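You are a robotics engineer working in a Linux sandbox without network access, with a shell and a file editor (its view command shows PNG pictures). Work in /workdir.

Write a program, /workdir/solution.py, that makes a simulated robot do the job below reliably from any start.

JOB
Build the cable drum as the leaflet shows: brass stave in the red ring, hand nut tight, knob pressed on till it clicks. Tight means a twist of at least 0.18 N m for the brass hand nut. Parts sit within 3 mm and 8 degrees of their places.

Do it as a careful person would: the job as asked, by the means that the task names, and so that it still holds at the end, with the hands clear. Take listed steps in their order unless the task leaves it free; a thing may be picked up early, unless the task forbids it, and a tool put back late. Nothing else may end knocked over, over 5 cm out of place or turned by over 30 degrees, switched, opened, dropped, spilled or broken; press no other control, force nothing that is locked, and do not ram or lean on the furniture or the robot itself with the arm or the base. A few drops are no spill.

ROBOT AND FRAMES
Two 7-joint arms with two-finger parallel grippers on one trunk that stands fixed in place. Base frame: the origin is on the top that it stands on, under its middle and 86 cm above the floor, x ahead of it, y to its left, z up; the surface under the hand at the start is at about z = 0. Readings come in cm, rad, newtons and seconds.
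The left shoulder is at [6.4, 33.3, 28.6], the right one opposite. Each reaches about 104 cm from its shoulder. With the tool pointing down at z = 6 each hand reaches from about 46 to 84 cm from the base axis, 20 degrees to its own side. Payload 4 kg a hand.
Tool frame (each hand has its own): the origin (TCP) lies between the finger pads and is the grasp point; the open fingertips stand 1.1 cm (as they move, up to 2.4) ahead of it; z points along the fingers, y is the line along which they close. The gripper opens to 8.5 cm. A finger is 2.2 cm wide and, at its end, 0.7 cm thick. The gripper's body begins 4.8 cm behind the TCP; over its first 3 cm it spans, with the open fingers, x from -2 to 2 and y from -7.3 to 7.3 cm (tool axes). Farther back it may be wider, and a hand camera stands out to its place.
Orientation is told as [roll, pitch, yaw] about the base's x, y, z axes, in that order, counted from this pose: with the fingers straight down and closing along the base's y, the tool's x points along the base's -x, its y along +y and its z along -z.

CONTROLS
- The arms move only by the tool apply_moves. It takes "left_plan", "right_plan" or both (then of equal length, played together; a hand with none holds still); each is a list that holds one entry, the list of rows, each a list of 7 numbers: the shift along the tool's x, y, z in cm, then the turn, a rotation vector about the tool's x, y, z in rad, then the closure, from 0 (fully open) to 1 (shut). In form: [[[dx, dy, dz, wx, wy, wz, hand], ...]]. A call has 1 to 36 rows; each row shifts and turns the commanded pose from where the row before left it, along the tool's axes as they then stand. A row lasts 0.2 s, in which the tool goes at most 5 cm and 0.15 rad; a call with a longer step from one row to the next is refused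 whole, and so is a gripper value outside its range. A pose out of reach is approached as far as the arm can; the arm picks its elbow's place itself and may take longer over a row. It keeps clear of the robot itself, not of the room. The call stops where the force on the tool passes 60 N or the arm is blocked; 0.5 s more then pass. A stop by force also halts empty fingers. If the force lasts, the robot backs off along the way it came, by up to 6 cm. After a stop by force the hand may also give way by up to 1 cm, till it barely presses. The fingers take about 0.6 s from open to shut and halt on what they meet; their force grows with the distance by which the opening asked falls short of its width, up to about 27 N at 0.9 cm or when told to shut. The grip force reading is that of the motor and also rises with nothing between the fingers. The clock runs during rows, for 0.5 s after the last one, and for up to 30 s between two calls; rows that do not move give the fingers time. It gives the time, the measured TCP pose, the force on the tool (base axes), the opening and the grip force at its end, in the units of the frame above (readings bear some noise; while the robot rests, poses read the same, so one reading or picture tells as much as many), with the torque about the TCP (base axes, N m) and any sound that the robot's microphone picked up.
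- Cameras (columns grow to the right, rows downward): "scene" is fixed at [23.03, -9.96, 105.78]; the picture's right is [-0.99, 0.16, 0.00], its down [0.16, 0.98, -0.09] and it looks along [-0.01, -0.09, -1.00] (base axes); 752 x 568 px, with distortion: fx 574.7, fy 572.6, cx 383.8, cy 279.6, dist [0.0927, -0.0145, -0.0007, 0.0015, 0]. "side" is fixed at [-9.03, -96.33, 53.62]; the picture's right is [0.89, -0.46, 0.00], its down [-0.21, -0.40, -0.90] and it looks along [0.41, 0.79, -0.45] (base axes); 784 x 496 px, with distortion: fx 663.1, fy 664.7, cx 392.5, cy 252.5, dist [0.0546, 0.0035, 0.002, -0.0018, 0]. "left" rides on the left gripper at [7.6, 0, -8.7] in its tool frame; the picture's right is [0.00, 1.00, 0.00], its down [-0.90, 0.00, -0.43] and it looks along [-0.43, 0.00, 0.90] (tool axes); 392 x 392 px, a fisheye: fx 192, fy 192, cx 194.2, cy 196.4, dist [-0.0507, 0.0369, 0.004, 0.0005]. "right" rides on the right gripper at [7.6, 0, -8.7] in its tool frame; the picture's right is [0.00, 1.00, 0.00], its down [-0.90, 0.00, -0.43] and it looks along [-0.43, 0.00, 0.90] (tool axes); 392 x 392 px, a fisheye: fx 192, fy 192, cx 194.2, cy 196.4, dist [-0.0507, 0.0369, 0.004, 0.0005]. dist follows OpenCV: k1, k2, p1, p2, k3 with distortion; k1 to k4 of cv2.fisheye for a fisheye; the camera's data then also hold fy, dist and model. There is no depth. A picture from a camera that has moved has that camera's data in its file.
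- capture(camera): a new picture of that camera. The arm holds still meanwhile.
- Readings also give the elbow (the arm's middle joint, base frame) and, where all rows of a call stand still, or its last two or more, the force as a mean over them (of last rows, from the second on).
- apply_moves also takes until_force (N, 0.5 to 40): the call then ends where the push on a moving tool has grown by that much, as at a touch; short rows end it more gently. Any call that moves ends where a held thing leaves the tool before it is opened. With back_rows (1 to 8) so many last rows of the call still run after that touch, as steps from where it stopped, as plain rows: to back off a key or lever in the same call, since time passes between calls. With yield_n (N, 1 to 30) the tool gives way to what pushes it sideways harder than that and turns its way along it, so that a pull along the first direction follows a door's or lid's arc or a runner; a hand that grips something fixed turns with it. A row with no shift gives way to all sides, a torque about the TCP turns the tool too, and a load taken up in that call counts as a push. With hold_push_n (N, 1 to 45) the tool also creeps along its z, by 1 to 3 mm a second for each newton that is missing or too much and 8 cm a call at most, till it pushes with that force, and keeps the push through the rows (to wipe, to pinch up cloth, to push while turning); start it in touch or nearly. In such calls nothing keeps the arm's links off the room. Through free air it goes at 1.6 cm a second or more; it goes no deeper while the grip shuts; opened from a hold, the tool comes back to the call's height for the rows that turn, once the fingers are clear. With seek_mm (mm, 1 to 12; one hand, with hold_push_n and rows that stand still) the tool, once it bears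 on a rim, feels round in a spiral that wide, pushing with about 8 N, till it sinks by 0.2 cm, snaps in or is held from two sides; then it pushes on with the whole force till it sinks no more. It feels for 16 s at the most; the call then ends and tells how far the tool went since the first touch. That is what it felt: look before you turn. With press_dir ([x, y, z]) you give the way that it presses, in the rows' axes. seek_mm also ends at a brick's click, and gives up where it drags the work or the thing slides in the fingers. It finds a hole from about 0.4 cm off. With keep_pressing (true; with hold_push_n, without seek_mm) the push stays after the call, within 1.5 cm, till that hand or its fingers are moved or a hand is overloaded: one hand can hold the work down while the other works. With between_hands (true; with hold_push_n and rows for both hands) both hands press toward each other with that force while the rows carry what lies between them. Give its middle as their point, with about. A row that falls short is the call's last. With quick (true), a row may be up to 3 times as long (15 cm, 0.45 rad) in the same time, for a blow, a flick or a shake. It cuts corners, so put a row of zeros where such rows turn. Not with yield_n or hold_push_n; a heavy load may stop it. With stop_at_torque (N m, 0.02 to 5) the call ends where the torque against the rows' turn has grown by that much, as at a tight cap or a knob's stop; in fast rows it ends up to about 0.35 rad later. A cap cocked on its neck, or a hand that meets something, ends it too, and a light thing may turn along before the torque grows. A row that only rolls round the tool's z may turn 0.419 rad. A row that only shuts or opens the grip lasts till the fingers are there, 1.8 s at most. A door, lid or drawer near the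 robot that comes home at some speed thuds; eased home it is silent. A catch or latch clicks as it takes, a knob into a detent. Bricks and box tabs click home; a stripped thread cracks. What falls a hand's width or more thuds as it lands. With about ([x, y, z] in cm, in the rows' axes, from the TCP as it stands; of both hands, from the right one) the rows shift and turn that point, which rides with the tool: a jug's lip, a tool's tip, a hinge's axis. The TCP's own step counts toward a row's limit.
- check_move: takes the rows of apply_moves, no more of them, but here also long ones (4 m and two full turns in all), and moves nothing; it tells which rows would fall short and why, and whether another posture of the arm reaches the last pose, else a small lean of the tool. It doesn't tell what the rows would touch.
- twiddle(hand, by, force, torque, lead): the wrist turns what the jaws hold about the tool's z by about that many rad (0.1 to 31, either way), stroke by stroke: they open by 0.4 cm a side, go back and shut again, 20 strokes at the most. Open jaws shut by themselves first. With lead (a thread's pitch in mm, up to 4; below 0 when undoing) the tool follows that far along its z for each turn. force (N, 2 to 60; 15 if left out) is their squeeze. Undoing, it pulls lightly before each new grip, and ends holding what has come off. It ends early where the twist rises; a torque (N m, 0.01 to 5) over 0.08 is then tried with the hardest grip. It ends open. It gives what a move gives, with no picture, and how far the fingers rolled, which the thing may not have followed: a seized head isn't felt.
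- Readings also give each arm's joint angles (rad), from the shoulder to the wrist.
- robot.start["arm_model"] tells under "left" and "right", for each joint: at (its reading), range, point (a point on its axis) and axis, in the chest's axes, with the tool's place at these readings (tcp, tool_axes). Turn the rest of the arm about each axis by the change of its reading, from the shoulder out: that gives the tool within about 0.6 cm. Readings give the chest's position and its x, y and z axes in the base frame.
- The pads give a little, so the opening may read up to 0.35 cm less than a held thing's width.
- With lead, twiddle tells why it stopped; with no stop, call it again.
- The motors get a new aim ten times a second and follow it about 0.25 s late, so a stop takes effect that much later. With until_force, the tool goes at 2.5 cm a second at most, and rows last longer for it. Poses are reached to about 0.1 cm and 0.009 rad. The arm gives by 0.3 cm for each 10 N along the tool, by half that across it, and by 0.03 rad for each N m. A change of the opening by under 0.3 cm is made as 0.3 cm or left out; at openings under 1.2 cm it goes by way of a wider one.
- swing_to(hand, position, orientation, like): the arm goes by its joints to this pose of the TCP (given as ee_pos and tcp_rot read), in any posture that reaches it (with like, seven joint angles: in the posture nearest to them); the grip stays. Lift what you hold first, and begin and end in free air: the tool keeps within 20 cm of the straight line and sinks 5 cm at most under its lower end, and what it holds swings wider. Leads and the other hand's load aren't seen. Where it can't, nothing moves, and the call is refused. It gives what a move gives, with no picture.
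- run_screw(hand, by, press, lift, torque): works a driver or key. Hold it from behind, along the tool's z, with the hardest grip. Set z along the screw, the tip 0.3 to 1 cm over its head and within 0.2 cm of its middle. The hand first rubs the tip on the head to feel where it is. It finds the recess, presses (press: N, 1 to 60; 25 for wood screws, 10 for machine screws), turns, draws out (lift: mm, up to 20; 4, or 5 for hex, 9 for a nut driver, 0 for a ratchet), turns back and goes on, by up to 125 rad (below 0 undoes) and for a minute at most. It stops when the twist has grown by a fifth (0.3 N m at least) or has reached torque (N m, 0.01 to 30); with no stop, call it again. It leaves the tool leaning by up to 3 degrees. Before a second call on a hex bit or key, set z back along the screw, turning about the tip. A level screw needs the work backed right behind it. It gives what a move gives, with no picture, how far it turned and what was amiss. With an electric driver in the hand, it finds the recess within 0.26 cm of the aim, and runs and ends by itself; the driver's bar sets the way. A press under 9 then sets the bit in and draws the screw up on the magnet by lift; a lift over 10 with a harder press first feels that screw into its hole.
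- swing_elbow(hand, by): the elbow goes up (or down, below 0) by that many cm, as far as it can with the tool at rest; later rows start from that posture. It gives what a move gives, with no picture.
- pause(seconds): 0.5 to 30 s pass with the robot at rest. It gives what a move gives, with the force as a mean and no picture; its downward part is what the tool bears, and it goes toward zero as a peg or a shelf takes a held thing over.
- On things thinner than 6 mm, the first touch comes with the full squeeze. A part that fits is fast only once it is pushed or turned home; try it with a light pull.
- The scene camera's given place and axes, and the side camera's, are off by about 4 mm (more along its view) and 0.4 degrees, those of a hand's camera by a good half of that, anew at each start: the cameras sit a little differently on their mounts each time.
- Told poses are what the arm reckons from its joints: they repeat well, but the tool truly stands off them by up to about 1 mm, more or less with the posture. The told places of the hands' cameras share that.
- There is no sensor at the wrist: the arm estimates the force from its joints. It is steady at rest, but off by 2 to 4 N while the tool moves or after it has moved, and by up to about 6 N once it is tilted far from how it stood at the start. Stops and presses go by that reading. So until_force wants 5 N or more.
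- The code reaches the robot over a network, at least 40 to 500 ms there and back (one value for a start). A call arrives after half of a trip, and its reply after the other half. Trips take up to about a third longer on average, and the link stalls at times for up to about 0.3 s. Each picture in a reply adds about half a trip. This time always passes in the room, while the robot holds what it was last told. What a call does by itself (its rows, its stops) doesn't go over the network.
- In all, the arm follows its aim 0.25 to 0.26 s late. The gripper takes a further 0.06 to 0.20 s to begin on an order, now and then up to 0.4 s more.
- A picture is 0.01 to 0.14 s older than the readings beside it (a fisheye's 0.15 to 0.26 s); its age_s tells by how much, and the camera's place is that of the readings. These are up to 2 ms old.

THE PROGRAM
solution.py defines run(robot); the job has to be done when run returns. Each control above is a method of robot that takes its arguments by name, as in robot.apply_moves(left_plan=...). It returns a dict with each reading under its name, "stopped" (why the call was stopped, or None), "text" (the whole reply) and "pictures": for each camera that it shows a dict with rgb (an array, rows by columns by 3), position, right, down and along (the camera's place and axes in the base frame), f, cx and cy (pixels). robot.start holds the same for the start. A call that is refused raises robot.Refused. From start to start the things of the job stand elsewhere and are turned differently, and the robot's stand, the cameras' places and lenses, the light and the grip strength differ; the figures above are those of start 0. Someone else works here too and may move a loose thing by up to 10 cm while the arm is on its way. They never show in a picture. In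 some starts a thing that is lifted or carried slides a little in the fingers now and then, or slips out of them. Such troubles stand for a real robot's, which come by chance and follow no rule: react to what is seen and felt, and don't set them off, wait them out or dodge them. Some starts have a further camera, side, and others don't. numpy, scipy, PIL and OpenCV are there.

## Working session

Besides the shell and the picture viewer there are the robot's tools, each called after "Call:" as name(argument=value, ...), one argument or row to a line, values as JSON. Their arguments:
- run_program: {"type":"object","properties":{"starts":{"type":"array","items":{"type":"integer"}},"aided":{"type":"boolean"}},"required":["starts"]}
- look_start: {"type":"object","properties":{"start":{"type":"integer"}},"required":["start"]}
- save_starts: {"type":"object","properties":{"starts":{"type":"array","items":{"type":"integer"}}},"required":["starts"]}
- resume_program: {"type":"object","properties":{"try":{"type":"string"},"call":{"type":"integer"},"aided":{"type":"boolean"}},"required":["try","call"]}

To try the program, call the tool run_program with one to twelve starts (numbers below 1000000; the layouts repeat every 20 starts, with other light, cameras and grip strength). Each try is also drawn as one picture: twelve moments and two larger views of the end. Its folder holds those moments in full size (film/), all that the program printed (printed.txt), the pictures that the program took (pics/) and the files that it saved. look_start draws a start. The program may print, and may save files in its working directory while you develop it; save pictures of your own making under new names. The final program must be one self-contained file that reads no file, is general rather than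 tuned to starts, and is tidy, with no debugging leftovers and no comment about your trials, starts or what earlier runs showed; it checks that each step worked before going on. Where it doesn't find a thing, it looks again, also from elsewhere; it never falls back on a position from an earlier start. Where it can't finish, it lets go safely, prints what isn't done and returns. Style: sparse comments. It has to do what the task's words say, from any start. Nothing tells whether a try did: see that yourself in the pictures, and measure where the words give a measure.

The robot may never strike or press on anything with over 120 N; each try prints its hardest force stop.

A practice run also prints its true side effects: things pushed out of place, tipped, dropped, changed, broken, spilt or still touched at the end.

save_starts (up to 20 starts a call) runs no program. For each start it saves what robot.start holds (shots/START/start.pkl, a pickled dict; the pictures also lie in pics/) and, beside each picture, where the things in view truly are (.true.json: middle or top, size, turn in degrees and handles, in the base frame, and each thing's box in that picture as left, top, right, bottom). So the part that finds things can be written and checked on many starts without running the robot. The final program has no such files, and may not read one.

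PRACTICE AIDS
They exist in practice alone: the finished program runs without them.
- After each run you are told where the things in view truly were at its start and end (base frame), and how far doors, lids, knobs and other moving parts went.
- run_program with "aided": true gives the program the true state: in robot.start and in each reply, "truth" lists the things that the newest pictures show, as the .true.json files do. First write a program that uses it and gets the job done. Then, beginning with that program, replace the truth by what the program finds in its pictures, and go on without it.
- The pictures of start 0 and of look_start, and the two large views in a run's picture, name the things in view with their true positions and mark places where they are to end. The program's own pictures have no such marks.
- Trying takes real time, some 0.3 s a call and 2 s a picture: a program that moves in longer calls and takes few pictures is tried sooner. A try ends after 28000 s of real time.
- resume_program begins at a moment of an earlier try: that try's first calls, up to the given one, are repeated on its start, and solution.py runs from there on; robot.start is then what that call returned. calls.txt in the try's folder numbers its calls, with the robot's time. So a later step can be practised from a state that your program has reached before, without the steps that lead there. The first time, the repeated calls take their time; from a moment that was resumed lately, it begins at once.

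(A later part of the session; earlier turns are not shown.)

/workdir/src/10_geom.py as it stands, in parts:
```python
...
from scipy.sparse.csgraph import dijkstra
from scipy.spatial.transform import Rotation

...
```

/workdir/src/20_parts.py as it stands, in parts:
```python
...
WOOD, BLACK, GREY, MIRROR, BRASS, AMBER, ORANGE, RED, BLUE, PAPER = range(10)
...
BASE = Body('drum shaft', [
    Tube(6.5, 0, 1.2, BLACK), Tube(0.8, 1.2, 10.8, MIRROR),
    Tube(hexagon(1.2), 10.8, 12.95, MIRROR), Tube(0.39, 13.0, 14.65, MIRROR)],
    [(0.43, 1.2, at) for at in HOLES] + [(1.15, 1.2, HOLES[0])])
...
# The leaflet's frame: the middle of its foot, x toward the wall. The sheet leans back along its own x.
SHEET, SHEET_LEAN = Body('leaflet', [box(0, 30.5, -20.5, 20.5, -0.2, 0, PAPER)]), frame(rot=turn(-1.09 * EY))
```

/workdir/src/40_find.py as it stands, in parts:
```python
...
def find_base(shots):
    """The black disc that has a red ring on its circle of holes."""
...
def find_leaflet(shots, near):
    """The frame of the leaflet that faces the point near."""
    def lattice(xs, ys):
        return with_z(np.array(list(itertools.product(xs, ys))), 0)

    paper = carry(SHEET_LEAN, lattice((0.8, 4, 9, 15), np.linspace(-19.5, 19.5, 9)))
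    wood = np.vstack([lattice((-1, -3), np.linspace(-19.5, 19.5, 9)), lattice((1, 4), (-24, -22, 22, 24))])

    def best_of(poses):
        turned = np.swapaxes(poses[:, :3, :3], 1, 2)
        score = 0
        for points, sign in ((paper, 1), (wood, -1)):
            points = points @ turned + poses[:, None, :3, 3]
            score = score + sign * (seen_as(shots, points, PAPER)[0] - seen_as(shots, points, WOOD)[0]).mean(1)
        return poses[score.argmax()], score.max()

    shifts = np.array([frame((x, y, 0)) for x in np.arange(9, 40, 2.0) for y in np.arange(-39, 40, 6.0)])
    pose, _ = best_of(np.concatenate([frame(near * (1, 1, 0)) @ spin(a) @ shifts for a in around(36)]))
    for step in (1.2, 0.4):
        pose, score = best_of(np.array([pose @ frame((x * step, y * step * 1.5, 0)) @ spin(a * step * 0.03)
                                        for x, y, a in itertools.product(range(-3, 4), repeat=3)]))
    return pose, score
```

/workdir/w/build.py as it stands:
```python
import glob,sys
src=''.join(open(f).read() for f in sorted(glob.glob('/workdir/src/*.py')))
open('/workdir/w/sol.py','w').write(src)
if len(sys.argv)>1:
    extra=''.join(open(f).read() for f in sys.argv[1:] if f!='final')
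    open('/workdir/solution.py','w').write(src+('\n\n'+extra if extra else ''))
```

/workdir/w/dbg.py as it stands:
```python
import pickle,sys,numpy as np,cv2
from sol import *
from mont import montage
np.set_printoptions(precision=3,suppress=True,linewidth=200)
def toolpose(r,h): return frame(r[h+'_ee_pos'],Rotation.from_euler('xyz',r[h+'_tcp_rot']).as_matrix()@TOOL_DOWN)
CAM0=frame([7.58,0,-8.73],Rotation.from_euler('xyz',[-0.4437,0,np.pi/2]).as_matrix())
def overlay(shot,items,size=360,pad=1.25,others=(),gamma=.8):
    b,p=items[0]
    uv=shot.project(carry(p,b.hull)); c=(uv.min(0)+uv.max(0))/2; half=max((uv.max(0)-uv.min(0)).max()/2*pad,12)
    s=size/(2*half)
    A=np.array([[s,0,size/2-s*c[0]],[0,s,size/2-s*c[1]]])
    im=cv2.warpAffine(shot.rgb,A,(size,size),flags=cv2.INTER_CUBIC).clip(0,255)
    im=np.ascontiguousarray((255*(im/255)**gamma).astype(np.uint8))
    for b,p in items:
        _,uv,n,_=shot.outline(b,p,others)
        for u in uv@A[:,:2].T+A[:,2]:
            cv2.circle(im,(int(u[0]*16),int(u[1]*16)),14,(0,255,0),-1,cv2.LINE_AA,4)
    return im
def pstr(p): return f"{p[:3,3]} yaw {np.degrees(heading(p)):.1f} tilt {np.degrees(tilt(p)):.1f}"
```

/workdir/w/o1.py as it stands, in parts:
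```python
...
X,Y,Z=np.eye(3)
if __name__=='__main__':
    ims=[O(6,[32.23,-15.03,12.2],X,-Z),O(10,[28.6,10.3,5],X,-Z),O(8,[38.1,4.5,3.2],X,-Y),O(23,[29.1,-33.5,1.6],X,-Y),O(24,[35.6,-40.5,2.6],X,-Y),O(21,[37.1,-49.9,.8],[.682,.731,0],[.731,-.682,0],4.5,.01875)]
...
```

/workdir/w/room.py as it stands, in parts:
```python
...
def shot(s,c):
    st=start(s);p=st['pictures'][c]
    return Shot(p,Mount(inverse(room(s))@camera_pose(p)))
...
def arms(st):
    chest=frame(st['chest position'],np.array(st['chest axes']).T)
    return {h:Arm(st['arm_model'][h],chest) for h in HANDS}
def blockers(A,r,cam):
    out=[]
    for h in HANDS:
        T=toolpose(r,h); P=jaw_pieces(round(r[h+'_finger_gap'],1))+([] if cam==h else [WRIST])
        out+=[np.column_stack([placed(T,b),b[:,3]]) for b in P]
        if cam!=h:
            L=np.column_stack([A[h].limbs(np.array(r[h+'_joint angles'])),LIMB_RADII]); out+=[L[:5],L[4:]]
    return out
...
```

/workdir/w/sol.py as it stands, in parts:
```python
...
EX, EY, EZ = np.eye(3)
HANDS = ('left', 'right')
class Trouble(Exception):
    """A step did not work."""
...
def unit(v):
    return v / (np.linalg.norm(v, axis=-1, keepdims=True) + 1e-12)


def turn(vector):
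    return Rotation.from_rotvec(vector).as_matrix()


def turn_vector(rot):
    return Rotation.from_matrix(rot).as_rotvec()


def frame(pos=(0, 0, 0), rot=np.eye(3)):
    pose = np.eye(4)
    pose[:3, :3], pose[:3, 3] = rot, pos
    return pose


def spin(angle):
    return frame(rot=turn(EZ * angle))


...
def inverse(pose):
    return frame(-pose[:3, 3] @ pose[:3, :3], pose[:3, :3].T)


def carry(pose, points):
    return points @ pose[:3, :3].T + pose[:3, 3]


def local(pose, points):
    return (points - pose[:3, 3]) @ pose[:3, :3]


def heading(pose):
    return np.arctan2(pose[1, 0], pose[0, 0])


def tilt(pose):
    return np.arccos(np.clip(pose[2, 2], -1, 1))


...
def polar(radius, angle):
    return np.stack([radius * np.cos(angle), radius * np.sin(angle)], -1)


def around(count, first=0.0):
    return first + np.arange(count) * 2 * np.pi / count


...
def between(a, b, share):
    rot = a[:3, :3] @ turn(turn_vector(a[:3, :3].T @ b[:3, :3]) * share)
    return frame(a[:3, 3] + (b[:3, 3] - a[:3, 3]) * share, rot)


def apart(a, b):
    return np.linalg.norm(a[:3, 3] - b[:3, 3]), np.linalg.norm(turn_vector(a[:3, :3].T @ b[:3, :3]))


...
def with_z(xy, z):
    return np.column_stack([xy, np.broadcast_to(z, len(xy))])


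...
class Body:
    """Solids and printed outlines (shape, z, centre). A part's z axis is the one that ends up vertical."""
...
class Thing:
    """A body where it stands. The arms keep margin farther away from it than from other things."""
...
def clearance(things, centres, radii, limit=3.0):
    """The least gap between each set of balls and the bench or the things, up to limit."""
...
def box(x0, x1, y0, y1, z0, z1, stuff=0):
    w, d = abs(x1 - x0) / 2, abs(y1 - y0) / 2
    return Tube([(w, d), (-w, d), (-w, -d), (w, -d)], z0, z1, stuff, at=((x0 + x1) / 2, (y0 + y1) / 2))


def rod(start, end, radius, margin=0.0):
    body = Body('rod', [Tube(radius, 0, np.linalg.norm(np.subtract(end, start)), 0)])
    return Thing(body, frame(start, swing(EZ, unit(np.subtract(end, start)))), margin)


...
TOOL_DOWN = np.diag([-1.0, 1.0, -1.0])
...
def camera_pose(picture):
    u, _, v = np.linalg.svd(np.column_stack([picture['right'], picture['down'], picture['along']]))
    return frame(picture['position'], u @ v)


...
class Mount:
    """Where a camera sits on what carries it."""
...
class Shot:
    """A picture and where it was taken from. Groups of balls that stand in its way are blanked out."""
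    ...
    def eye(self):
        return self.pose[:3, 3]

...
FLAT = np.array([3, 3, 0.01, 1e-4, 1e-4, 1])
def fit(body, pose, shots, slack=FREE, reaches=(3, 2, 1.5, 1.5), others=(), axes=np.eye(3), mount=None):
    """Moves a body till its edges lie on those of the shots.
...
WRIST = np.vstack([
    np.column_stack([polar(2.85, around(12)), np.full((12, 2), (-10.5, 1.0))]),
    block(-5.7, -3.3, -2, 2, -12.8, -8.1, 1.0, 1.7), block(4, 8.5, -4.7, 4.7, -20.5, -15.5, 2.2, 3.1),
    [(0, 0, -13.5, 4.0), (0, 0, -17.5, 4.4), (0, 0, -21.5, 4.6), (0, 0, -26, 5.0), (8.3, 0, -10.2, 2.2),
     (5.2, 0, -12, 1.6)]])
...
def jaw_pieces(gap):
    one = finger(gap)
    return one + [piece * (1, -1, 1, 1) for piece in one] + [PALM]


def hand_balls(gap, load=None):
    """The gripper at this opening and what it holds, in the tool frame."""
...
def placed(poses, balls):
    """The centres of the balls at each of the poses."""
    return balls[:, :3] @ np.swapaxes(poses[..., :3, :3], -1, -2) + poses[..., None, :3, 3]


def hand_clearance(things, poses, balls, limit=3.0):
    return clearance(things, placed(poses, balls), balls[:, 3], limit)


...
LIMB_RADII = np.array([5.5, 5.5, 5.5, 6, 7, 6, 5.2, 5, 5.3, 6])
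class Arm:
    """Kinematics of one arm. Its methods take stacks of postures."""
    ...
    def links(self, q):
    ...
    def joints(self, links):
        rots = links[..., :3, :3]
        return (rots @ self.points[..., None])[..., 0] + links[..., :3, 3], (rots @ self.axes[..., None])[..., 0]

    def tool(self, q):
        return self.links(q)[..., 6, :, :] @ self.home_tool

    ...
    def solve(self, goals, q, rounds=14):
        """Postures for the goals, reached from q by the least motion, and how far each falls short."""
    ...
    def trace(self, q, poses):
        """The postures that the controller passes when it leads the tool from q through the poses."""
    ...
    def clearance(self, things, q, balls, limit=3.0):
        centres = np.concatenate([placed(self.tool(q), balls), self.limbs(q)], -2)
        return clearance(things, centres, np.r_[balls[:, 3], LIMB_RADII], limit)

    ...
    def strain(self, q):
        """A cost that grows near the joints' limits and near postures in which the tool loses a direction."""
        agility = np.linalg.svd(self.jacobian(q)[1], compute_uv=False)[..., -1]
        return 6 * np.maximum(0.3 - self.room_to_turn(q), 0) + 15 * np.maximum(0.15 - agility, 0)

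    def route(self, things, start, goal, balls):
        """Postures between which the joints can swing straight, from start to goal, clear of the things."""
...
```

View /workdir/w/m.png

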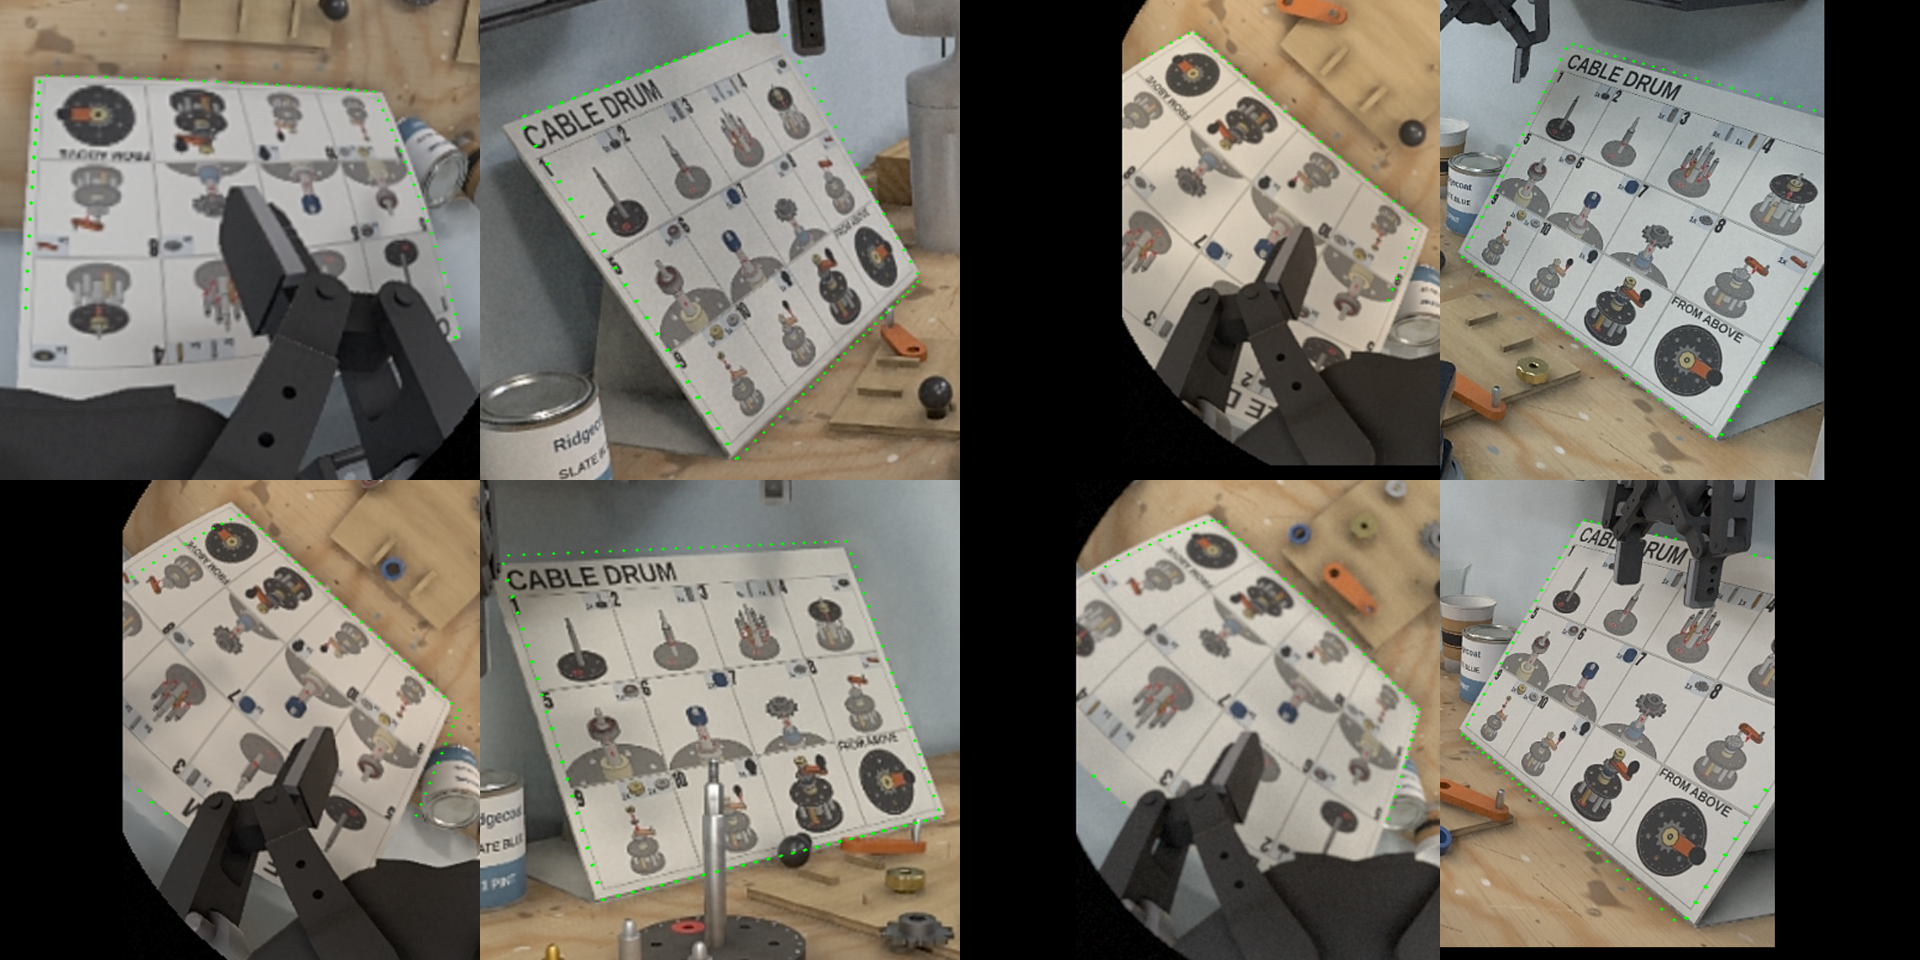

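```bash
cd /workdir; python3 - <<'E'
s=open('src/20_parts.py').read()
s=s.replace("box(0, 30.5, -20.5, 20.5, -0.2, 0, PAPER)","box(0, 29.7, -21, 21, -0.2, 0, PAPER)")
s=s.rstrip()+'''
KEEP_OUT = [Body(name, [box(*span)]) for name, span in (
    ('wall', (18, 40, -90, 90, 0, 120)), ('drawers', (3.5, 20, -12, 43, 34, 80)),
    ('shelf', (-11, 20, -25, 90, 73, 90)), ('tins and cups', (1.5, 20, 21, 80, 0, 19)))]


'''
open('src/20_parts.py','w').write(s)
s=open('src/40_find.py').read()
old=s[s.index("    shifts = np.array"):]
new='''    def refined(pose):
        for step in (1.2, 0.4):
            pose, score = best_of(np.array([pose @ frame((x * step, y * step * 1.5, 0)) @ spin(a * step * 0.03)
                                            for x, y, a in itertools.product(range(-3, 4), repeat=3)]))
        return pose, score

    shifts = np.array([frame((x, y, 0)) for x in np.arange(9, 40, 1.5) for y in np.arange(-40, 41, 4.0)])
    guesses = sorted((best_of(frame(near * (1, 1, 0)) @ spin(a) @ shifts) for a in around(45)), key=lambda g: -g[1])
    pose, score = max((refined(guess) for guess, _ in guesses[:5]), key=lambda g: g[1])
    return pose if score > 0.5 else None


'''
s=s.replace(old,new)
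open('src/40_find.py','w').write(s)
E
cat > src/60_hand.py <<'E'
# ---------------------------------------------------------------- the robot

OPEN = 8.52
HAND_CAMERA = frame((7.58, 0, -8.73), Rotation.from_euler('xyz', (-0.4437, 0, np.pi / 2)).as_matrix())
TRUNK = [rod((0, 0, 0), (0, 0, 5), 4.9), rod((0, 0, 5), (0, 0, 9), 3.5), rod((-1.2, 0, 11), (-30, 0, 130), 2.4),
         Thing(Body('bracket', [box(-12.5, 6.6, -3.1, 3.1, 8.5, 13)]), np.eye(4))]


def stages(start, end, pace=1.0, roll=0.13):
    """Poses along the straight way from start to end, at most pace cm and roll rad apart."""
    distance, angle = apart(start, end)
    count = int(max(distance / pace, angle / roll)) + 1
    return [between(start, end, (i + 1) / count) for i in range(count)]


class Link:
    """The robot with its latest readings."""

    def __init__(self, robot):
        self.robot, self.readings = robot, robot.start

    def call(self, control, **arguments):
        try:
            self.readings = getattr(self.robot, control)(**arguments)
        except self.robot.Refused as refusal:
            raise Trouble(f'{control} was refused: {refusal}') from refusal
        return self.readings['stopped']


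class Hand:
    """One arm with its gripper and camera. load is what it holds, placed in the tool frame."""

    def __init__(self, link, side):
        self.link, self.side = link, side
        start = link.readings
        chest = frame(start['chest position'], np.array(start['chest axes']).T)
        self.arm = Arm(start['arm_model'][side], chest)
        self.mount = Mount(HAND_CAMERA)
        self.closure, self.load, self.settled = 0.0, None, True
        foot = self.arm.points[0] * (1, 1, 0)
        self.column = [rod(foot, foot + 22 * EZ, 5.0), rod(foot + 22 * EZ, foot + 34 * EZ, 7.0)]

    def reading(self, name):
        return np.array(self.link.readings[f'{self.side}_{name}'], float)

    @property
    def pose(self):
        return frame(self.reading('ee_pos'), Rotation.from_euler('xyz', self.reading('tcp_rot')).as_matrix() @ TOOL_DOWN)

    @property
    def posture(self):
        return self.reading('joint angles')

    @property
    def gap(self):
        return float(self.reading('finger_gap'))

    @property
    def balls(self):
        return hand_balls(self.gap, self.load)

    def as_obstacle(self):
        shoulder, elbow, wrist = self.arm.joints(self.arm.links(self.posture))[0][1::2]
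        ends = ((shoulder, elbow, 7), (elbow, wrist, 6.5), (wrist, carry(self.pose, -3 * EZ), 9.5))
        return self.column + [rod(a - 6 * unit(b - a), b + 6 * unit(b - a), radius, 2.0) for a, b, radius in ends]

    def as_blockers(self, jaws_only):
        pieces = jaw_pieces(round(self.gap, 1)) + ([] if jaws_only else [WRIST])
        limbs = np.column_stack([self.arm.limbs(self.posture), LIMB_RADII])
        return ([np.column_stack([placed(self.pose, piece), piece[:, 3]]) for piece in pieces]
                + ([] if jaws_only else [limbs[:5], limbs[4:]]))

    def follow(self, poses, **options):
        """Leads the tool through the poses, one a row. Gives the reason if it was stopped."""
        self.settled = False
        for first in range(0, len(poses), 34):
            rows, last = [], self.pose
            for pose in poses[first:first + 34]:
                step = inverse(last) @ pose
                rows.append([*map(float, step[:3, 3]), *map(float, turn_vector(step[:3, :3])), self.closure])
                last = pose
            stopped = self.link.call('apply_moves', **{f'{self.side}_plan': [rows]}, **options)
            if stopped:
                return stopped
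        return None

    def glide(self, *goals, pace=3.0, **options):
        ways = [stages(a, b, pace) for a, b in zip([self.pose, *goals], goals)]
        return self.follow(sum(ways, []), **options)

    def open_to(self, gap):
        self.closure = float(np.clip(1 - gap / OPEN, 0, 1))
        return self.follow([self.pose])

    def swing(self, posture, pose):
        self.settled = False
        return self.link.call('swing_to', hand=self.side, position=pose[:3, 3].tolist(), like=posture.tolist(),
                              orientation=Rotation.from_matrix(pose[:3, :3] @ TOOL_DOWN).as_euler('xyz').tolist())

    def traced(self, things, posture, poses, balls, room):
        """The posture at the end of a glide through the poses, if that keeps room from the things."""
        path = self.arm.trace(posture, poses)
        return path[-1] if path is not None and self.arm.clearance(things, path[1:], balls).min() > room else None

    def travel(self, things, posture):
        """Goes to the posture by a clear way: along straight lines where the arm can, else by its joints."""
        for via in self.arm.route(things, self.posture, posture, self.balls):
            pose = self.arm.tool(via)
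            room = min(1.8, self.arm.clearance(things, np.array([self.posture, via]), self.balls).min() - 0.2)
            end = self.traced(things, self.posture, stages(self.pose, pose, 1.5, 0.07), self.balls, room)
            if end is not None and np.abs(end - via).max() < 0.25:
                stopped = self.glide(pose, pace=4.0)
            else:
                stopped = self.swing(via, pose)
            if stopped:
                raise Trouble(f'the arm was stopped on its way: {stopped}')

    def options(self, things, goals, costs, balls, room, start=None):
        """(cost, goal's index, posture) for the goals that can be reached with room to spare, the cheapest first."""
        goals, costs = np.asarray(goals), np.asarray(costs, float)
        index = np.flatnonzero(hand_clearance(things, goals, balls, room + 0.1) > room)
        if not len(index):
            return []
        postures = self.arm.postures(goals[index])
        row, column = np.nonzero(~np.isnan(postures[..., 0]))
        index, postures = index[row], postures[row, column]
        gaps = clearance(things, self.arm.limbs(postures), LIMB_RADII, 6.0)
        steps = np.abs(postures - (self.posture if start is None else start))
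        costs = (costs[index] + self.arm.strain(postures) + 0.1 * (6 - gaps) + 0.25 * steps.max(1) + 0.05 * steps.sum(1)
                 + 0.4 * np.abs(postures[:, 2]))
        return [(costs[i], index[i], postures[i]) for i in np.argsort(costs) if gaps[i] > 1.5]

    def viewpoints(self, target, distance):
        """Tool poses from which the camera has the target well in view, and how far each leans."""
        leans = [np.zeros(3)] + list(with_z(polar(0.4, around(6)), 0))
        rots = np.array([turn(lean) @ turn(EZ * yaw) @ TOOL_DOWN for lean in leans for yaw in around(12)])
        reach = self.mount.pose[:3, 3] + distance * unit(np.array((-0.15, 0, 1)))
        return np.array([frame(target - rot @ reach, rot) for rot in rots]), np.arccos(-rots[:, 2, 2].clip(-1, 1))


E
cat > src/70_bench.py <<'E'
# ---------------------------------------------------------------- the bench

UNSEEN = Thing(Body('what may stand on the bench', [box(-60, 120, -110, 110, 0, 8.5)]), np.eye(4))


class Bench:
    """The robot's two hands, what is known of the things around them, and the pictures that tell it."""

    def __init__(self, robot):
        self.link = Link(robot)
        self.hands = [Hand(self.link, side) for side in HANDS]
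        self.hand = self.hands[0]
        self.room, self.trays, self.loose, self.built, self.shots = [], [], [], [], []
        self.base = self.leaflet = None

    def other(self, hand):
        return self.hands[hand is self.hands[0]]

    def obstacles(self, hand=None):
        hand = hand or self.hand
        return (TRUNK + hand.column + self.other(hand).as_obstacle() + self.room + self.trays + self.loose
                + ([self.base] if self.base else []) + [Thing(t.body, self.base.pose @ t.pose) for t in self.built])

    def shot(self, camera, picture):
        blockers = [piece for hand in self.hands for piece in hand.as_blockers(hand.side == camera)]
        if camera not in HANDS:
            return Shot(picture, Mount(camera_pose(picture)), blockers=blockers)
        hand = self.hands[HANDS.index(camera)]
        return Shot(picture, hand.mount, hand.pose, blockers)

    def look(self, camera=None):
        if not all(hand.settled for hand in self.hands):
            self.link.call('pause', seconds=0.5)
            for hand in self.hands:
                hand.settled = True
        camera = camera or self.hand.side
        return self.shot(camera, self.link.robot.capture(camera=camera)['pictures'][camera])

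    def go_to_best(self, hand, goals, costs, room):
        for _, _, posture in hand.options(self.obstacles(hand), goals, costs, hand.balls, room)[:4]:
            try:
                return hand.travel(self.obstacles(hand), posture)
            except Trouble:
                continue
        raise Trouble(f'the {hand.side} arm finds no way to where it should be')

    def look_at(self, target, distance, unlike=()):
        """A picture of the target from above, with the camera turned otherwise than in the shots unlike."""
        views = [self.hand.viewpoints(target, distance * scale) for scale in (1, 1.25)]
        goals = np.concatenate([poses for poses, _ in views])
        costs = np.concatenate([2 * leans + 0.8 * i for i, (_, leans) in enumerate(views)])
        for shot in unlike:
            costs += 3 * np.maximum(goals[:, :3, 0] @ shot.carrier[:3, 0] + 0.2, 0)
        self.go_to_best(self.hand, goals, costs, 2.0)
        return self.look()

    def survey_spots(self):
        """Points on either side of the base, along the wall, where the parts are laid out."""
        x, y, _ = local(self.leaflet, self.base.pose[:3, 3])
        return carry(self.leaflet, np.array([(-12, y + 20, 1), (-24, y + 19, 1), (-25, y - 14, 1), (-25, y - 30, 1),
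                                             (-12, y - 28, 1), (-12, y - 14, 1)]))

    def park(self, hand):
        """Takes a hand out of the way of the other."""
        worker = self.other(hand)
        postures = worker.arm.postures(np.array([frame(spot + EZ * z, turn(EZ * yaw) @ TOOL_DOWN) for z in (5, 20)
                                                 for spot in self.survey_spots() for yaw in (0, 2)])).reshape(-1, 7)
        postures = postures[~np.isnan(postures[:, 0])]
        swept = np.vstack([worker.arm.limbs(postures).reshape(-1, 3), worker.arm.tool(postures)[:, :3, 3]])
        goals = np.array([frame(np.r_[hand.arm.shoulder[:2] + polar(30, bearing), z], turn(EZ * yaw) @ TOOL_DOWN)
                          for bearing in np.linspace(-2.2, 2.2, 15) for z in (24, 32) for yaw in around(6)])
        gaps = np.linalg.norm(goals[:, None, :3, 3] + 15 * EZ - swept, axis=2).min(1)
        self.go_to_best(hand, goals, 0.3 * np.maximum(38 - gaps, 0), 5.0)

    def set_room(self, leaflet):
        self.leaflet = leaflet
        self.room = [Thing(SHEET, leaflet @ SHEET_LEAN, 0.6)] + [Thing(body, leaflet) for body in KEEP_OUT]

    def get_bearings(self):
        pictures = self.link.readings['pictures']
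        shots = [self.shot(camera, pictures[camera]) for camera in pictures]
        self.base = find_base(shots)
        self.set_room(find_leaflet(shots, self.base.middle))
        self.loose = [UNSEEN]
        self.hand = min(self.hands, key=lambda hand: np.linalg.norm(hand.arm.shoulder - self.base.middle))
        self.park(self.other(self.hand))
        self.shots = [self.look_at(spot, 22) for spot in self.survey_spots()[:2]]
        near = []
        for _ in range(3):
            near.append(self.look_at(self.base.pose[:3, 3] + EZ, 24, near))
        self.shots += near + [self.look_at(spot, 22) for spot in self.survey_spots()[2:]]
        self.base = fit(BASE, self.base.pose, self.shots, FLAT, (8, 6, 4, 3, 2, 1.5, 1.2), mount=self.hand.mount)


E
cat > w/rec.py <<'E'
import pickle as _pickle, time as _time
class Recorder:
    def __init__(s,robot):
        s._r=robot; s.start=robot.start; s.Refused=robot.Refused; s.log=[]; s.t0=_time.time(); s.spent=0; s.truth=robot.start.get('truth')
    def __getattr__(s,name):
        def f(**kw):
            t=_time.time()
            try: o=getattr(s._r,name)(**kw)
            except s.Refused as ex:
                s.log.append((name,kw,str(ex))); raise
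            s.spent+=_time.time()-t
            if o.get('truth'): s.truth=o['truth']
            s.log.append((name,kw,o)); return o
        return f
    def save(s):
        _pickle.dump((s.start,s.log),open('rec.pkl','wb'))
        T=[o['time'] for _,_,o in s.log if isinstance(o,dict) and 'time' in o]
        print('calls',len(s.log),'sim',T[-1:] ,'real %.0f robot %.0f'%(_time.time()-s.t0,s.spent),'clock',_time.strftime('%H:%M:%S',_time.gmtime(s.t0)))
E
cat > w/e3.py <<'E'
def run(robot):
    rec=Recorder(robot)
    try:
        b=Bench(rec); b.get_bearings(); b.look('scene')
        d=inverse(HAND_CAMERA)@b.hand.mount.pose
        print(b.base.pose[:3,3].round(2),np.degrees(heading(b.base.pose)).round(1),round(b.base.support,2),d[:3,3].round(2),turn_vector(d[:3,:3]).round(4))
    finally: rec.save()
E
cat > w/mock.py <<'E'
from room import *
class Mock:
    """kinematic stand-in"""
    class Refused(Exception): pass
    def __init__(m,s):
        m.start=start(s); m.r=dict(m.start); m.A=arms(m.start); m.t=0; m.n={}
    def put(m,h,q):
        T=m.A[h].tool(q); m.r=dict(m.r); m.r[h+'_joint angles']=q; m.r[h+'_ee_pos']=T[:3,3]; m.r[h+'_tcp_rot']=Rotation.from_matrix(T[:3,:3]@TOOL_DOWN).as_euler('xyz')
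    def swing_to(m,hand,position,orientation,like):
        m.t+=np.abs(np.array(like)-m.r[hand+'_joint angles']).max()/.33+1; m.n['swing']=m.n.get('swing',0)+1; m.put(hand,np.array(like)); return m.r
    def apply_moves(m,**kw):
        for h in HANDS:
            for row in kw.get(h+'_plan',[[]])[0]:
                T=toolpose(m.r,h)@frame(row[:3],turn(row[3:6])); q=m.A[h].solve(T[None],np.array(m.r[h+'_joint angles'])[None],4)[0][0]; m.put(h,q); m.t+=.2
                m.r[h+'_finger_gap']=8.52*(1-row[6])
        m.t+=.5; m.n['glide']=m.n.get('glide',0)+1; return m.r
    def pause(m,seconds): m.t+=seconds; return m.r
    def capture(m,camera): return m.start
if __name__=='__main__':
    import time
    for s in range(20):
        m=Mock(s); b=Bench(m); t=time.time()
        try: b.get_bearings()
        except Trouble as e: print('TROUBLE',e)
        R=inverse(room(s)); print(s,b.hand.side,pstr(R@b.leaflet),'park',(R@b.other(b.hand).pose)[:3,3].round(),m.n,round(m.t),round(time.time()-t,1),[int(np.degrees(np.pi-tilt(x.carrier))) for x in b.shots],[int(x.eye[2]) for x in b.shots])
E
python3 w/build.py; python3 w/mock.py
```

```text
0 right [ 49.541 -38.058   0.   ] yaw 0.0 tilt 0.0 park [35. 43. 24.] {'swing': 6, 'glide': 6} 45 2.8 [0, 0, 0, 0, 0, 22, 0, 0, 0] [22, 22, 24, 24, 24, 20, 22, 22, 22]
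TROUBLE the right arm finds no way to where it should be
1 left [ 48.167 -47.445   0.   ] yaw -1.6 tilt 0.0 park [ 43. -30.  34.] {} 0 2.1 [] []
TROUBLE the right arm finds no way to where it should be
2 left [ 50.357 -38.42    0.   ] yaw 0.9 tilt 0.0 park [ 41. -29.  23.] {} 0 2.2 [] []
TROUBLE the right arm finds no way to where it should be
3 left [ 50.615 -44.75    0.   ] yaw -0.5 tilt 0.0 park [ 45. -31.  28.] {} 0 2.1 [] []
TROUBLE the right arm finds no way to where it should be
4 left [ 49.772 -41.26    0.   ] yaw 2.5 tilt 0.0 park [ 42. -29.  28.] {} 0 2.2 [] []
TROUBLE the right arm finds no way to where it should be
5 left [ 48.346 -38.651   0.   ] yaw -0.9 tilt 0.0 park [ 44. -31.  33.] {} 0 2.1 [] []
TROUBLE the right arm finds no way to where it should be
6 left [ 46.539 -39.947   0.   ] yaw 0.9 tilt 0.0 park [ 45. -32.  27.] {} 0 2.1 [] []
7 right [ 49.473 -41.41    0.   ] yaw 2.8 tilt 0.0 park [35. 43. 24.] {'glide': 11, 'swing': 3} 43 3.4 [0, 0, 0, 0, 0, 22, 0, 0, 0] [22, 22, 24, 24, 24, 20, 22, 22, 22]
TROUBLE the right arm finds no way to where it should be
8 left [ 48.548 -40.183   0.   ] yaw 4.7 tilt 0.0 park [ 45. -32.  28.] {} 0 2.1 [] []
TROUBLE the right arm finds no way to where it should be
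9 left [ 49.717 -38.302   0.   ] yaw 1.8 tilt 0.0 park [ 45. -32.  33.] {} 0 2.2 [] []
TROUBLE the right arm finds no way to where it should be
10 left [ 49.74  -40.403   0.   ] yaw -1.6 tilt 0.0 park [ 45. -32.  26.] {} 0 2.0 [] []
11 right [ 48.337 -36.456   0.   ] yaw -0.0 tilt 0.0 park [35. 43. 24.] {'swing': 4, 'glide': 8} 40 2.5 [0, 0, 0, 0, 0, 22, 22, 0, 0] [22, 22, 24, 24, 24, 20, 19, 22, 22]
TROUBLE the right arm finds no way to where it should be
12 left [ 49.212 -36.419   0.   ] yaw -0.2 tilt 0.0 park [ 45. -31.  25.] {} 0 2.0 [] []
TROUBLE the right arm finds no way to where it should be
13 left [ 49.499 -41.252   0.   ] yaw -1.6 tilt 0.0 park [ 44. -31.  32.] {} 0 2.0 [] []
TROUBLE the right arm finds no way to where it should be
14 left [ 49.296 -38.809   0.   ] yaw -0.5 tilt 0.0 park [ 41. -29.  23.] {} 0 2.1 [] []
TROUBLE the right arm finds no way to where it should be
15 left [ 47.642 -41.808   0.   ] yaw -0.9 tilt 0.0 park [ 46. -33.  29.] {} 0 2.0 [] []
TROUBLE the right arm finds no way to where it should be
16 left [ 47.526 -37.831   0.   ] yaw -0.9 tilt 0.0 park [ 45. -32.  25.] {} 0 2.1 [] []
TROUBLE the right arm finds no way to where it should be
17 left [ 48.95 -46.02   0.  ] yaw 1.8 tilt 0.0 park [ 42. -29.  29.] {} 0 1.9 [] []
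TROUBLE the right arm finds no way to where it should be
18 left [ 48.466 -40.63    0.   ] yaw -0.5 tilt 0.0 park [ 44. -31.  32.] {} 0 2.0 [] []
TROUBLE the right arm finds no way to where it should be
19 left [ 48.304 -41.777   0.   ] yaw 0.4 tilt 0.0 park [ 44. -31.  27.] {} 0 1.9 [] []
```

```bash
cd /workdir; cat > w/d1.py <<'E'
from mock import *
m=Mock(2); b=Bench(m)
try: b.get_bearings()
except Trouble as e: print('TROUBLE',e)
h=b.hands[1]; O=b.obstacles(h); R=inverse(room(2))
print([(t.body.name,h.arm.clearance([t],h.posture[None],h.balls,10)[0].round(1)) for t in O])
goals = np.array([frame(np.r_[h.arm.shoulder[:2] + polar(30, bearing), z], turn(EZ * yaw) @ TOOL_DOWN) for bearing in np.linspace(-2.2, 2.2, 15) for z in (24, 32) for yaw in around(6)])
op=h.options(O,goals,np.zeros(len(goals)),h.balls,5)
for c,i,q in op[::8]:
    try: r=len(h.arm.route(O,h.posture,q,h.balls))
    except Trouble: r=None
    print(round(c,2),(R@goals[i])[:3,3],goals[i][:3,3],q,r)
E
python3 w/d1.py
```

```text
TROUBLE the right arm finds no way to where it should be
[('rod', np.float64(10.0)), ('rod', np.float64(10.0)), ('rod', np.float64(10.0)), ('bracket', np.float64(10.0)), ('rod', np.float64(10.0)), ('rod', np.float64(3.7)), ('rod', np.float64(10.0)), ('rod', np.float64(10.0)), ('rod', np.float64(10.0)), ('rod', np.float64(10.0)), ('rod', np.float64(10.0)), ('leaflet', np.float64(10.0)), ('wall', np.float64(10.0)), ('drawers', np.float64(3.0)), ('shelf', np.float64(1.1)), ('tins and cups', np.float64(10.0)), ('what may stand on the bench', np.float64(10.0)), ('drum shaft', np.float64(10.0))]
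0.46 [ 34.449 -52.332  24.   ] [15.639 -4.795 24.   ] [ 1.233  0.061 -0.003  2.031  0.     1.05   1.905] None
1.05 [  52.749 -108.69    32.   ] [-11.272 -57.586  32.   ] [-2.193 -0.01  -0.006  1.829 -0.     1.323  1.14 ] None
1.38 [ 34.449 -52.332  24.   ] [15.639 -4.795 24.   ] [ 0.17   0.22  -1.233  2.005  0.237  1.075  2.679] None
1.62 [  52.749 -108.69    24.   ] [-11.272 -57.586  24.   ] [-1.056  0.099  1.241  2.053 -0.107  1.059  1.301] None
1.82 [ 26.856 -57.855  32.   ] [ 6.364 -3.331 32.   ] [ 1.553 -0.019 -0.     1.838 -0.     1.323 -2.6  ] 4
2.24 [ 34.449 -52.332  24.   ] [15.639 -4.795 24.   ] [ 2.377  0.087  1.242  2.058 -0.095  1.057 -1.088] 3
2.71 [  52.749 -108.69    32.   ] [-11.272 -57.586  32.   ] [ 2.784  0.079 -1.37   1.803  0.08   1.324  0.015] None
3.43 [  52.749 -108.69    24.   ] [-11.272 -57.586  24.   ] [-1.055  0.098  1.241  2.053 -0.107  1.059 -2.888] None
```

```bash
cd /workdir; python3 - <<'E'
s=open('src/20_parts.py').read()
s=s.replace("('shelf', (-11, 20, -25, 90, 73, 90))","('shelf', (-11, 20, -25, 90, 76, 90))")
open('src/20_parts.py','w').write(s)
s=open('src/70_bench.py').read()
old=s[s.index("    def go_to_best"):s.index("    def look_at")]
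new='''    def go_to_first(self, hand, postures):
        for posture in postures[:5]:
            try:
                return hand.travel(self.obstacles(hand), posture)
            except Trouble:
                continue
        raise Trouble(f'the {hand.side} arm finds no way to where it should be')

'''
s=s.replace(old,new)
s=s.replace("        self.go_to_best(self.hand, goals, costs, 2.0)\n","        options = self.hand.options(self.obstacles(), goals, costs, self.hand.balls, 2.0)\n        self.go_to_first(self.hand, [posture for _, _, posture in options])\n")
old=s[s.index("        goals = np.array([frame(np.r_[hand.arm.shoulder"):s.index("    def set_room")]
new='''        arm, start = hand.arm, hand.posture
        folded = np.random.default_rng(0).uniform((-2.5, -1.0, -0.6, 1.6, 0, 0.4, 0), (2.5, 0.5, 0.6, 2.25, 0, 1.6, 0), (1500, 7))
        folded[:, 6] = np.clip(start[6], -2.5, 2.5)
        tools, limbs = arm.tool(folded)[:, :3, 3], arm.limbs(folded)
        gaps = cKDTree(swept).query(np.concatenate([limbs, tools[:, None]], 1))[0].min(1)
        fine = (arm.clearance(self.obstacles(hand), folded, hand.balls, 5.0) > 3.5) & (tools[:, 2] > 24) & (limbs[:, -1, 2] < 66)
        costs = 0.25 * np.maximum(35 - gaps, 0) + np.abs(folded - start).max(1)
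        self.go_to_first(hand, folded[fine][np.argsort(costs[fine])])

'''
s=s.replace(old,new)
open('src/70_bench.py','w').write(s)
s=open('src/10_geom.py').read()
s=s.replace("from scipy.spatial.transform","from scipy.spatial import cKDTree\nfrom scipy.spatial.transform")
open('src/10_geom.py','w').write(s)
E
sed -i 's/.round(),m.n/.round(),b.other(b.hand).posture.round(1),m.n/' w/mock.py; python3 w/build.py; python3 w/mock.py
```

```text
0 right [ 49.541 -38.058   0.   ] yaw 0.0 tilt 0.0 park [55. 43. 41.] [ 0.1 -0.   0.3  1.8  0.   0.7  2.3] {'glide': 7, 'swing': 6} 45 3.3 [0, 0, 0, 0, 0, 22, 0, 0, 0] [22, 22, 24, 24, 24, 20, 22, 22, 22]
TROUBLE the right arm finds no way to where it should be
1 left [ 48.167 -47.445   0.   ] yaw -1.6 tilt 0.0 park [ 43. -30.  34.] [ 0.9  0.4  0.   1.2 -0.   1.5  2.3] {} 0 3.6 [] []
2 left [ 50.357 -38.42    0.   ] yaw 0.9 tilt 0.0 park [ 21. -87.  25.] [ 2.  -0.1 -0.6  2.1  0.   1.   2.2] {'swing': 7, 'glide': 8} 49 3.7 [0, 0, 0, 0, 0, 0, 0, 0, 0] [22, 22, 24, 24, 24, 22, 22, 22, 22]
TROUBLE the right arm finds no way to where it should be
3 left [ 50.615 -44.75    0.   ] yaw -0.5 tilt 0.0 park [ 45. -31.  28.] [ 0.8  0.4 -0.   1.4  0.   1.3  2.3] {} 0 4.3 [] []
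4 left [ 49.772 -41.26    0.   ] yaw 2.5 tilt 0.0 park [  2. -93.  35.] [ 2.2  0.  -0.4  1.9  0.   0.6  2.3] {'swing': 10, 'glide': 4} 50 4.1 [0, 0, 0, 0, 0, 0, 0, 0, 0] [22, 22, 24, 24, 24, 22, 22, 22, 22]
5 left [ 48.346 -38.651   0.   ] yaw -0.9 tilt 0.0 park [ 21. -87.  25.] [ 2.3 -0.1 -0.4  2.1  0.   1.   2.3] {'swing': 6, 'glide': 7} 44 3.1 [0, 0, 0, 0, 0, 0, 0, 0, 0] [22, 22, 24, 24, 24, 22, 22, 22, 22]
6 left [ 46.539 -39.947   0.   ] yaw 0.9 tilt 0.0 park [ 21. -87.  25.] [ 2.  -0.1 -0.6  2.1 -0.   1.   2.3] {'swing': 6, 'glide': 7} 45 3.3 [0, 0, 0, 0, 0, 0, 0, 0, 0] [22, 22, 24, 24, 24, 22, 22, 22, 22]
7 right [ 49.473 -41.41    0.   ] yaw 2.8 tilt 0.0 park [55. 43. 41.] [ 0.1 -0.   0.3  1.8  0.   0.7  2.4] {'glide': 11, 'swing': 3} 42 3.4 [0, 0, 0, 0, 0, 22, 0, 0, 0] [22, 22, 24, 24, 24, 20, 22, 22, 22]
8 left [ 48.548 -40.183   0.   ] yaw 4.7 tilt 0.0 park [  2. -93.  35.] [ 2.2  0.  -0.4  1.9  0.   0.6  2.3] {'swing': 7, 'glide': 7} 49 5.0 [0, 0, 0, 0, 0, 22, 0, 0, 0] [22, 22, 24, 24, 30, 19, 22, 22, 22]
9 left [ 49.717 -38.302   0.   ] yaw 1.8 tilt 0.0 park [ 21. -87.  25.] [ 2.1 -0.1 -0.6  2.1  0.   1.   2.3] {'swing': 6, 'glide': 10} 51 3.6 [0, 0, 0, 0, 0, 0, 0, 0, 0] [22, 22, 24, 24, 24, 22, 22, 22, 22]
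10 left [ 49.74  -40.403   0.   ] yaw -1.6 tilt 0.0 park [ 21. -87.  25.] [ 2.  -0.1 -0.6  2.1 -0.   1.   2.3] {'swing': 4, 'glide': 9} 35 3.0 [0, 0, 0, 22, 0, 0, 0, 0, 0] [23, 23, 25, 23, 25, 23, 23, 23, 23]
11 right [ 48.337 -36.456   0.   ] yaw -0.0 tilt 0.0 park [55. 43. 41.] [ 0.3 -0.   0.4  1.8  0.   0.7  2.2] {'glide': 10, 'swing': 3} 40 3.1 [0, 0, 0, 0, 0, 22, 22, 0, 0] [22, 22, 24, 24, 24, 20, 19, 22, 22]
12 left [ 49.212 -36.419   0.   ] yaw -0.2 tilt 0.0 park [ 21. -87.  25.] [ 2.  -0.1 -0.6  2.1 -0.   1.   2.3] {'swing': 6, 'glide': 6} 42 3.0 [0, 0, 0, 0, 0, 0, 0, 0, 0] [22, 22, 24, 24, 24, 22, 22, 22, 22]
13 left [ 49.499 -41.252   0.   ] yaw -1.6 tilt 0.0 park [  2. -93.  35.] [ 2.2  0.  -0.4  1.9  0.   0.6  2.3] {'swing': 10, 'glide': 6} 54 4.4 [0, 0, 0, 0, 0, 0, 0, 0, 0] [22, 22, 24, 24, 24, 22, 22, 22, 22]
14 left [ 49.296 -38.809   0.   ] yaw -0.5 tilt 0.0 park [ 21. -87.  25.] [ 2.  -0.1 -0.6  2.1  0.   1.   2.2] {'swing': 8, 'glide': 6} 46 3.3 [0, 0, 0, 0, 0, 0, 0, 0, 0] [22, 22, 24, 24, 24, 22, 22, 22, 22]
15 left [ 47.642 -41.808   0.   ] yaw -0.9 tilt 0.0 park [ 21. -87.  25.] [ 2.  -0.1 -0.6  2.1 -0.   1.   2.3] {'swing': 5, 'glide': 8} 42 3.4 [0, 0, 0, 0, 0, 22, 0, 0, 0] [22, 22, 24, 24, 30, 19, 22, 22, 22]
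16 left [ 47.526 -37.831   0.   ] yaw -0.9 tilt 0.0 park [ 21. -87.  25.] [ 2.  -0.1 -0.7  2.1 -0.   1.   2.3] {'swing': 5, 'glide': 7} 41 3.2 [0, 0, 0, 0, 0, 0, 0, 0, 0] [22, 22, 24, 24, 24, 22, 22, 22, 22]
TROUBLE the right arm finds no way to where it should be
17 left [ 48.95 -46.02   0.  ] yaw 1.8 tilt 0.0 park [ 42. -29.  29.] [ 0.9  0.5  0.1  1.3 -0.   1.4  2.3] {} 0 3.5 [] []
18 left [ 48.466 -40.63    0.   ] yaw -0.5 tilt 0.0 park [  2. -93.  35.] [ 2.2  0.  -0.4  1.9  0.   0.6  2.3] {'swing': 11, 'glide': 5} 55 4.1 [0, 0, 0, 0, 0, 0, 0, 0, 0] [22, 22, 24, 24, 24, 22, 22, 22, 22]
19 left [ 48.304 -41.777   0.   ] yaw 0.4 tilt 0.0 park [ 21. -87.  25.] [ 2.  -0.1 -0.6  2.1 -0.   1.   2.3] {'swing': 5, 'glide': 7} 41 3.2 [0, 0, 0, 0, 0, 0, 0, 0, 0] [22, 22, 24, 24, 24, 22, 22, 22, 22]
```

```bash
cd /workdir; python3 - <<'E'
s=open('src/20_parts.py').read()
s=s.replace("('shelf', (-11, 20, -25, 90, 76, 90))","('shelf', (-11, 20, -12, 90, 76, 90))")
open('src/20_parts.py','w').write(s)
s=open('src/70_bench.py').read()
s=s.replace("costs = 0.25 * np.maximum(35 - gaps, 0) + np.abs(folded - start).max(1)","costs = (0.25 * np.maximum(35 - gaps, 0) + 0.1 * np.maximum(local(self.leaflet, tools)[:, 0] + 10, 0)\n                 + np.abs(folded - start).max(1))")
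s=s.replace("(tools[:, 2] > 24)","(tools[:, 2] > 28)")
open('src/70_bench.py','w').write(s)
E
python3 w/build.py; python3 w/mock.py | cut -c1-150; python3 w/build.py w/rec.py w/e3.py
```

```text
0 right [ 49.541 -38.058   0.   ] yaw 0.0 tilt 0.0 park [37. 46. 33.] [ 0.1 -0.4  0.5  2.2  0.   0.7  2.3] {'swing': 6, 'glide': 6} 44 3.1 [0, 0, 0, 0
1 left [ 48.167 -47.445   0.   ] yaw -1.6 tilt 0.0 park [  2. -93.  35.] [ 2.2  0.  -0.4  1.9  0.   0.6  2.3] {'swing': 8, 'glide': 6} 48 3.8 [0, 0, 0
2 left [ 50.357 -38.42    0.   ] yaw 0.9 tilt 0.0 park [ 29. -85.  28.] [ 2.2 -0.2 -0.4  2.1  0.   1.3  2.2] {'swing': 7, 'glide': 7} 46 3.5 [0, 0, 0,
3 left [ 50.615 -44.75    0.   ] yaw -0.5 tilt 0.0 park [ 29. -85.  28.] [ 2.2 -0.2 -0.4  2.1  0.   1.3  2.3] {'swing': 6, 'glide': 6} 41 3.3 [0, 0, 0
4 left [ 49.772 -41.26    0.   ] yaw 2.5 tilt 0.0 park [  2. -93.  35.] [ 2.2  0.  -0.4  1.9  0.   0.6  2.3] {'swing': 7, 'glide': 5} 42 3.4 [0, 0, 0,
5 left [ 48.346 -38.651   0.   ] yaw -0.9 tilt 0.0 park [  2. -93.  35.] [ 2.2  0.  -0.4  1.9  0.   0.6  2.3] {'swing': 8, 'glide': 5} 47 3.4 [0, 0, 0
6 left [ 46.539 -39.947   0.   ] yaw 0.9 tilt 0.0 park [  2. -93.  35.] [ 2.2  0.  -0.4  1.9  0.   0.6  2.3] {'glide': 7, 'swing': 6} 46 3.6 [0, 0, 0,
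7 right [ 49.473 -41.41    0.   ] yaw 2.8 tilt 0.0 park [33. 53. 29.] [-0.2  0.   0.4  1.9 -0.   1.2  2.4] {'glide': 11, 'swing': 3} 43 3.5 [0, 0, 0, 
8 left [ 48.548 -40.183   0.   ] yaw 4.7 tilt 0.0 park [ 29. -85.  28.] [ 2.2 -0.2 -0.4  2.1  0.   1.3  2.3] {'swing': 5, 'glide': 7} 41 3.3 [0, 0, 0,
9 left [ 49.717 -38.302   0.   ] yaw 1.8 tilt 0.0 park [ 29. -85.  28.] [ 2.2 -0.2 -0.4  2.1  0.   1.3  2.3] {'swing': 5, 'glide': 9} 44 3.3 [0, 0, 0,
10 left [ 49.74  -40.403   0.   ] yaw -1.6 tilt 0.0 park [  2. -93.  35.] [ 2.2  0.  -0.4  1.9  0.   0.6  2.3] {'glide': 9, 'swing': 5} 39 3.7 [0, 0, 
11 right [ 48.337 -36.456   0.   ] yaw -0.0 tilt 0.0 park [37. 46. 33.] [ 0.1 -0.4  0.5  2.2  0.   0.7  2.2] {'swing': 4, 'glide': 8} 40 2.6 [0, 0, 0,
12 left [ 49.212 -36.419   0.   ] yaw -0.2 tilt 0.0 park [ 29. -85.  28.] [ 2.2 -0.2 -0.4  2.1  0.   1.3  2.3] {'glide': 6, 'swing': 6} 43 2.7 [0, 0, 
13 left [ 49.499 -41.252   0.   ] yaw -1.6 tilt 0.0 park [  2. -93.  35.] [ 2.2  0.  -0.4  1.9  0.   0.6  2.3] {'swing': 8, 'glide': 6} 48 3.3 [0, 0, 
14 left [ 49.296 -38.809   0.   ] yaw -0.5 tilt 0.0 park [ 29. -85.  28.] [ 2.2 -0.2 -0.4  2.1  0.   1.3  2.2] {'swing': 7, 'glide': 6} 42 3.1 [0, 0, 
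15 left [ 47.642 -41.808   0.   ] yaw -0.9 tilt 0.0 park [  2. -93.  35.] [ 2.2  0.  -0.4  1.9  0.   0.6  2.3] {'glide': 8, 'swing': 5} 43 3.6 [0, 0, 
16 left [ 47.526 -37.831   0.   ] yaw -0.9 tilt 0.0 park [  2. -93.  35.] [ 2.2  0.  -0.4  1.9  0.   0.6  2.3] {'glide': 7, 'swing': 5} 42 3.4 [0, 0, 
17 left [ 48.95 -46.02   0.  ] yaw 1.8 tilt 0.0 park [ 29. -85.  28.] [ 2.2 -0.2 -0.5  2.1 -0.   1.3  2.3] {'swing': 5, 'glide': 6} 37 2.8 [0, 0, 0, 0
18 left [ 48.466 -40.63    0.   ] yaw -0.5 tilt 0.0 park [  2. -93.  35.] [ 2.2  0.  -0.4  1.9  0.   0.6  2.3] {'swing': 9, 'glide': 5} 49 3.2 [0, 0, 
19 left [ 48.304 -41.777   0.   ] yaw 0.4 tilt 0.0 park [  2. -93.  35.] [ 2.2  0.  -0.4  1.9  0.   0.6  2.3] {'glide': 7, 'swing': 6} 44 3.3 [0, 0, 0
```

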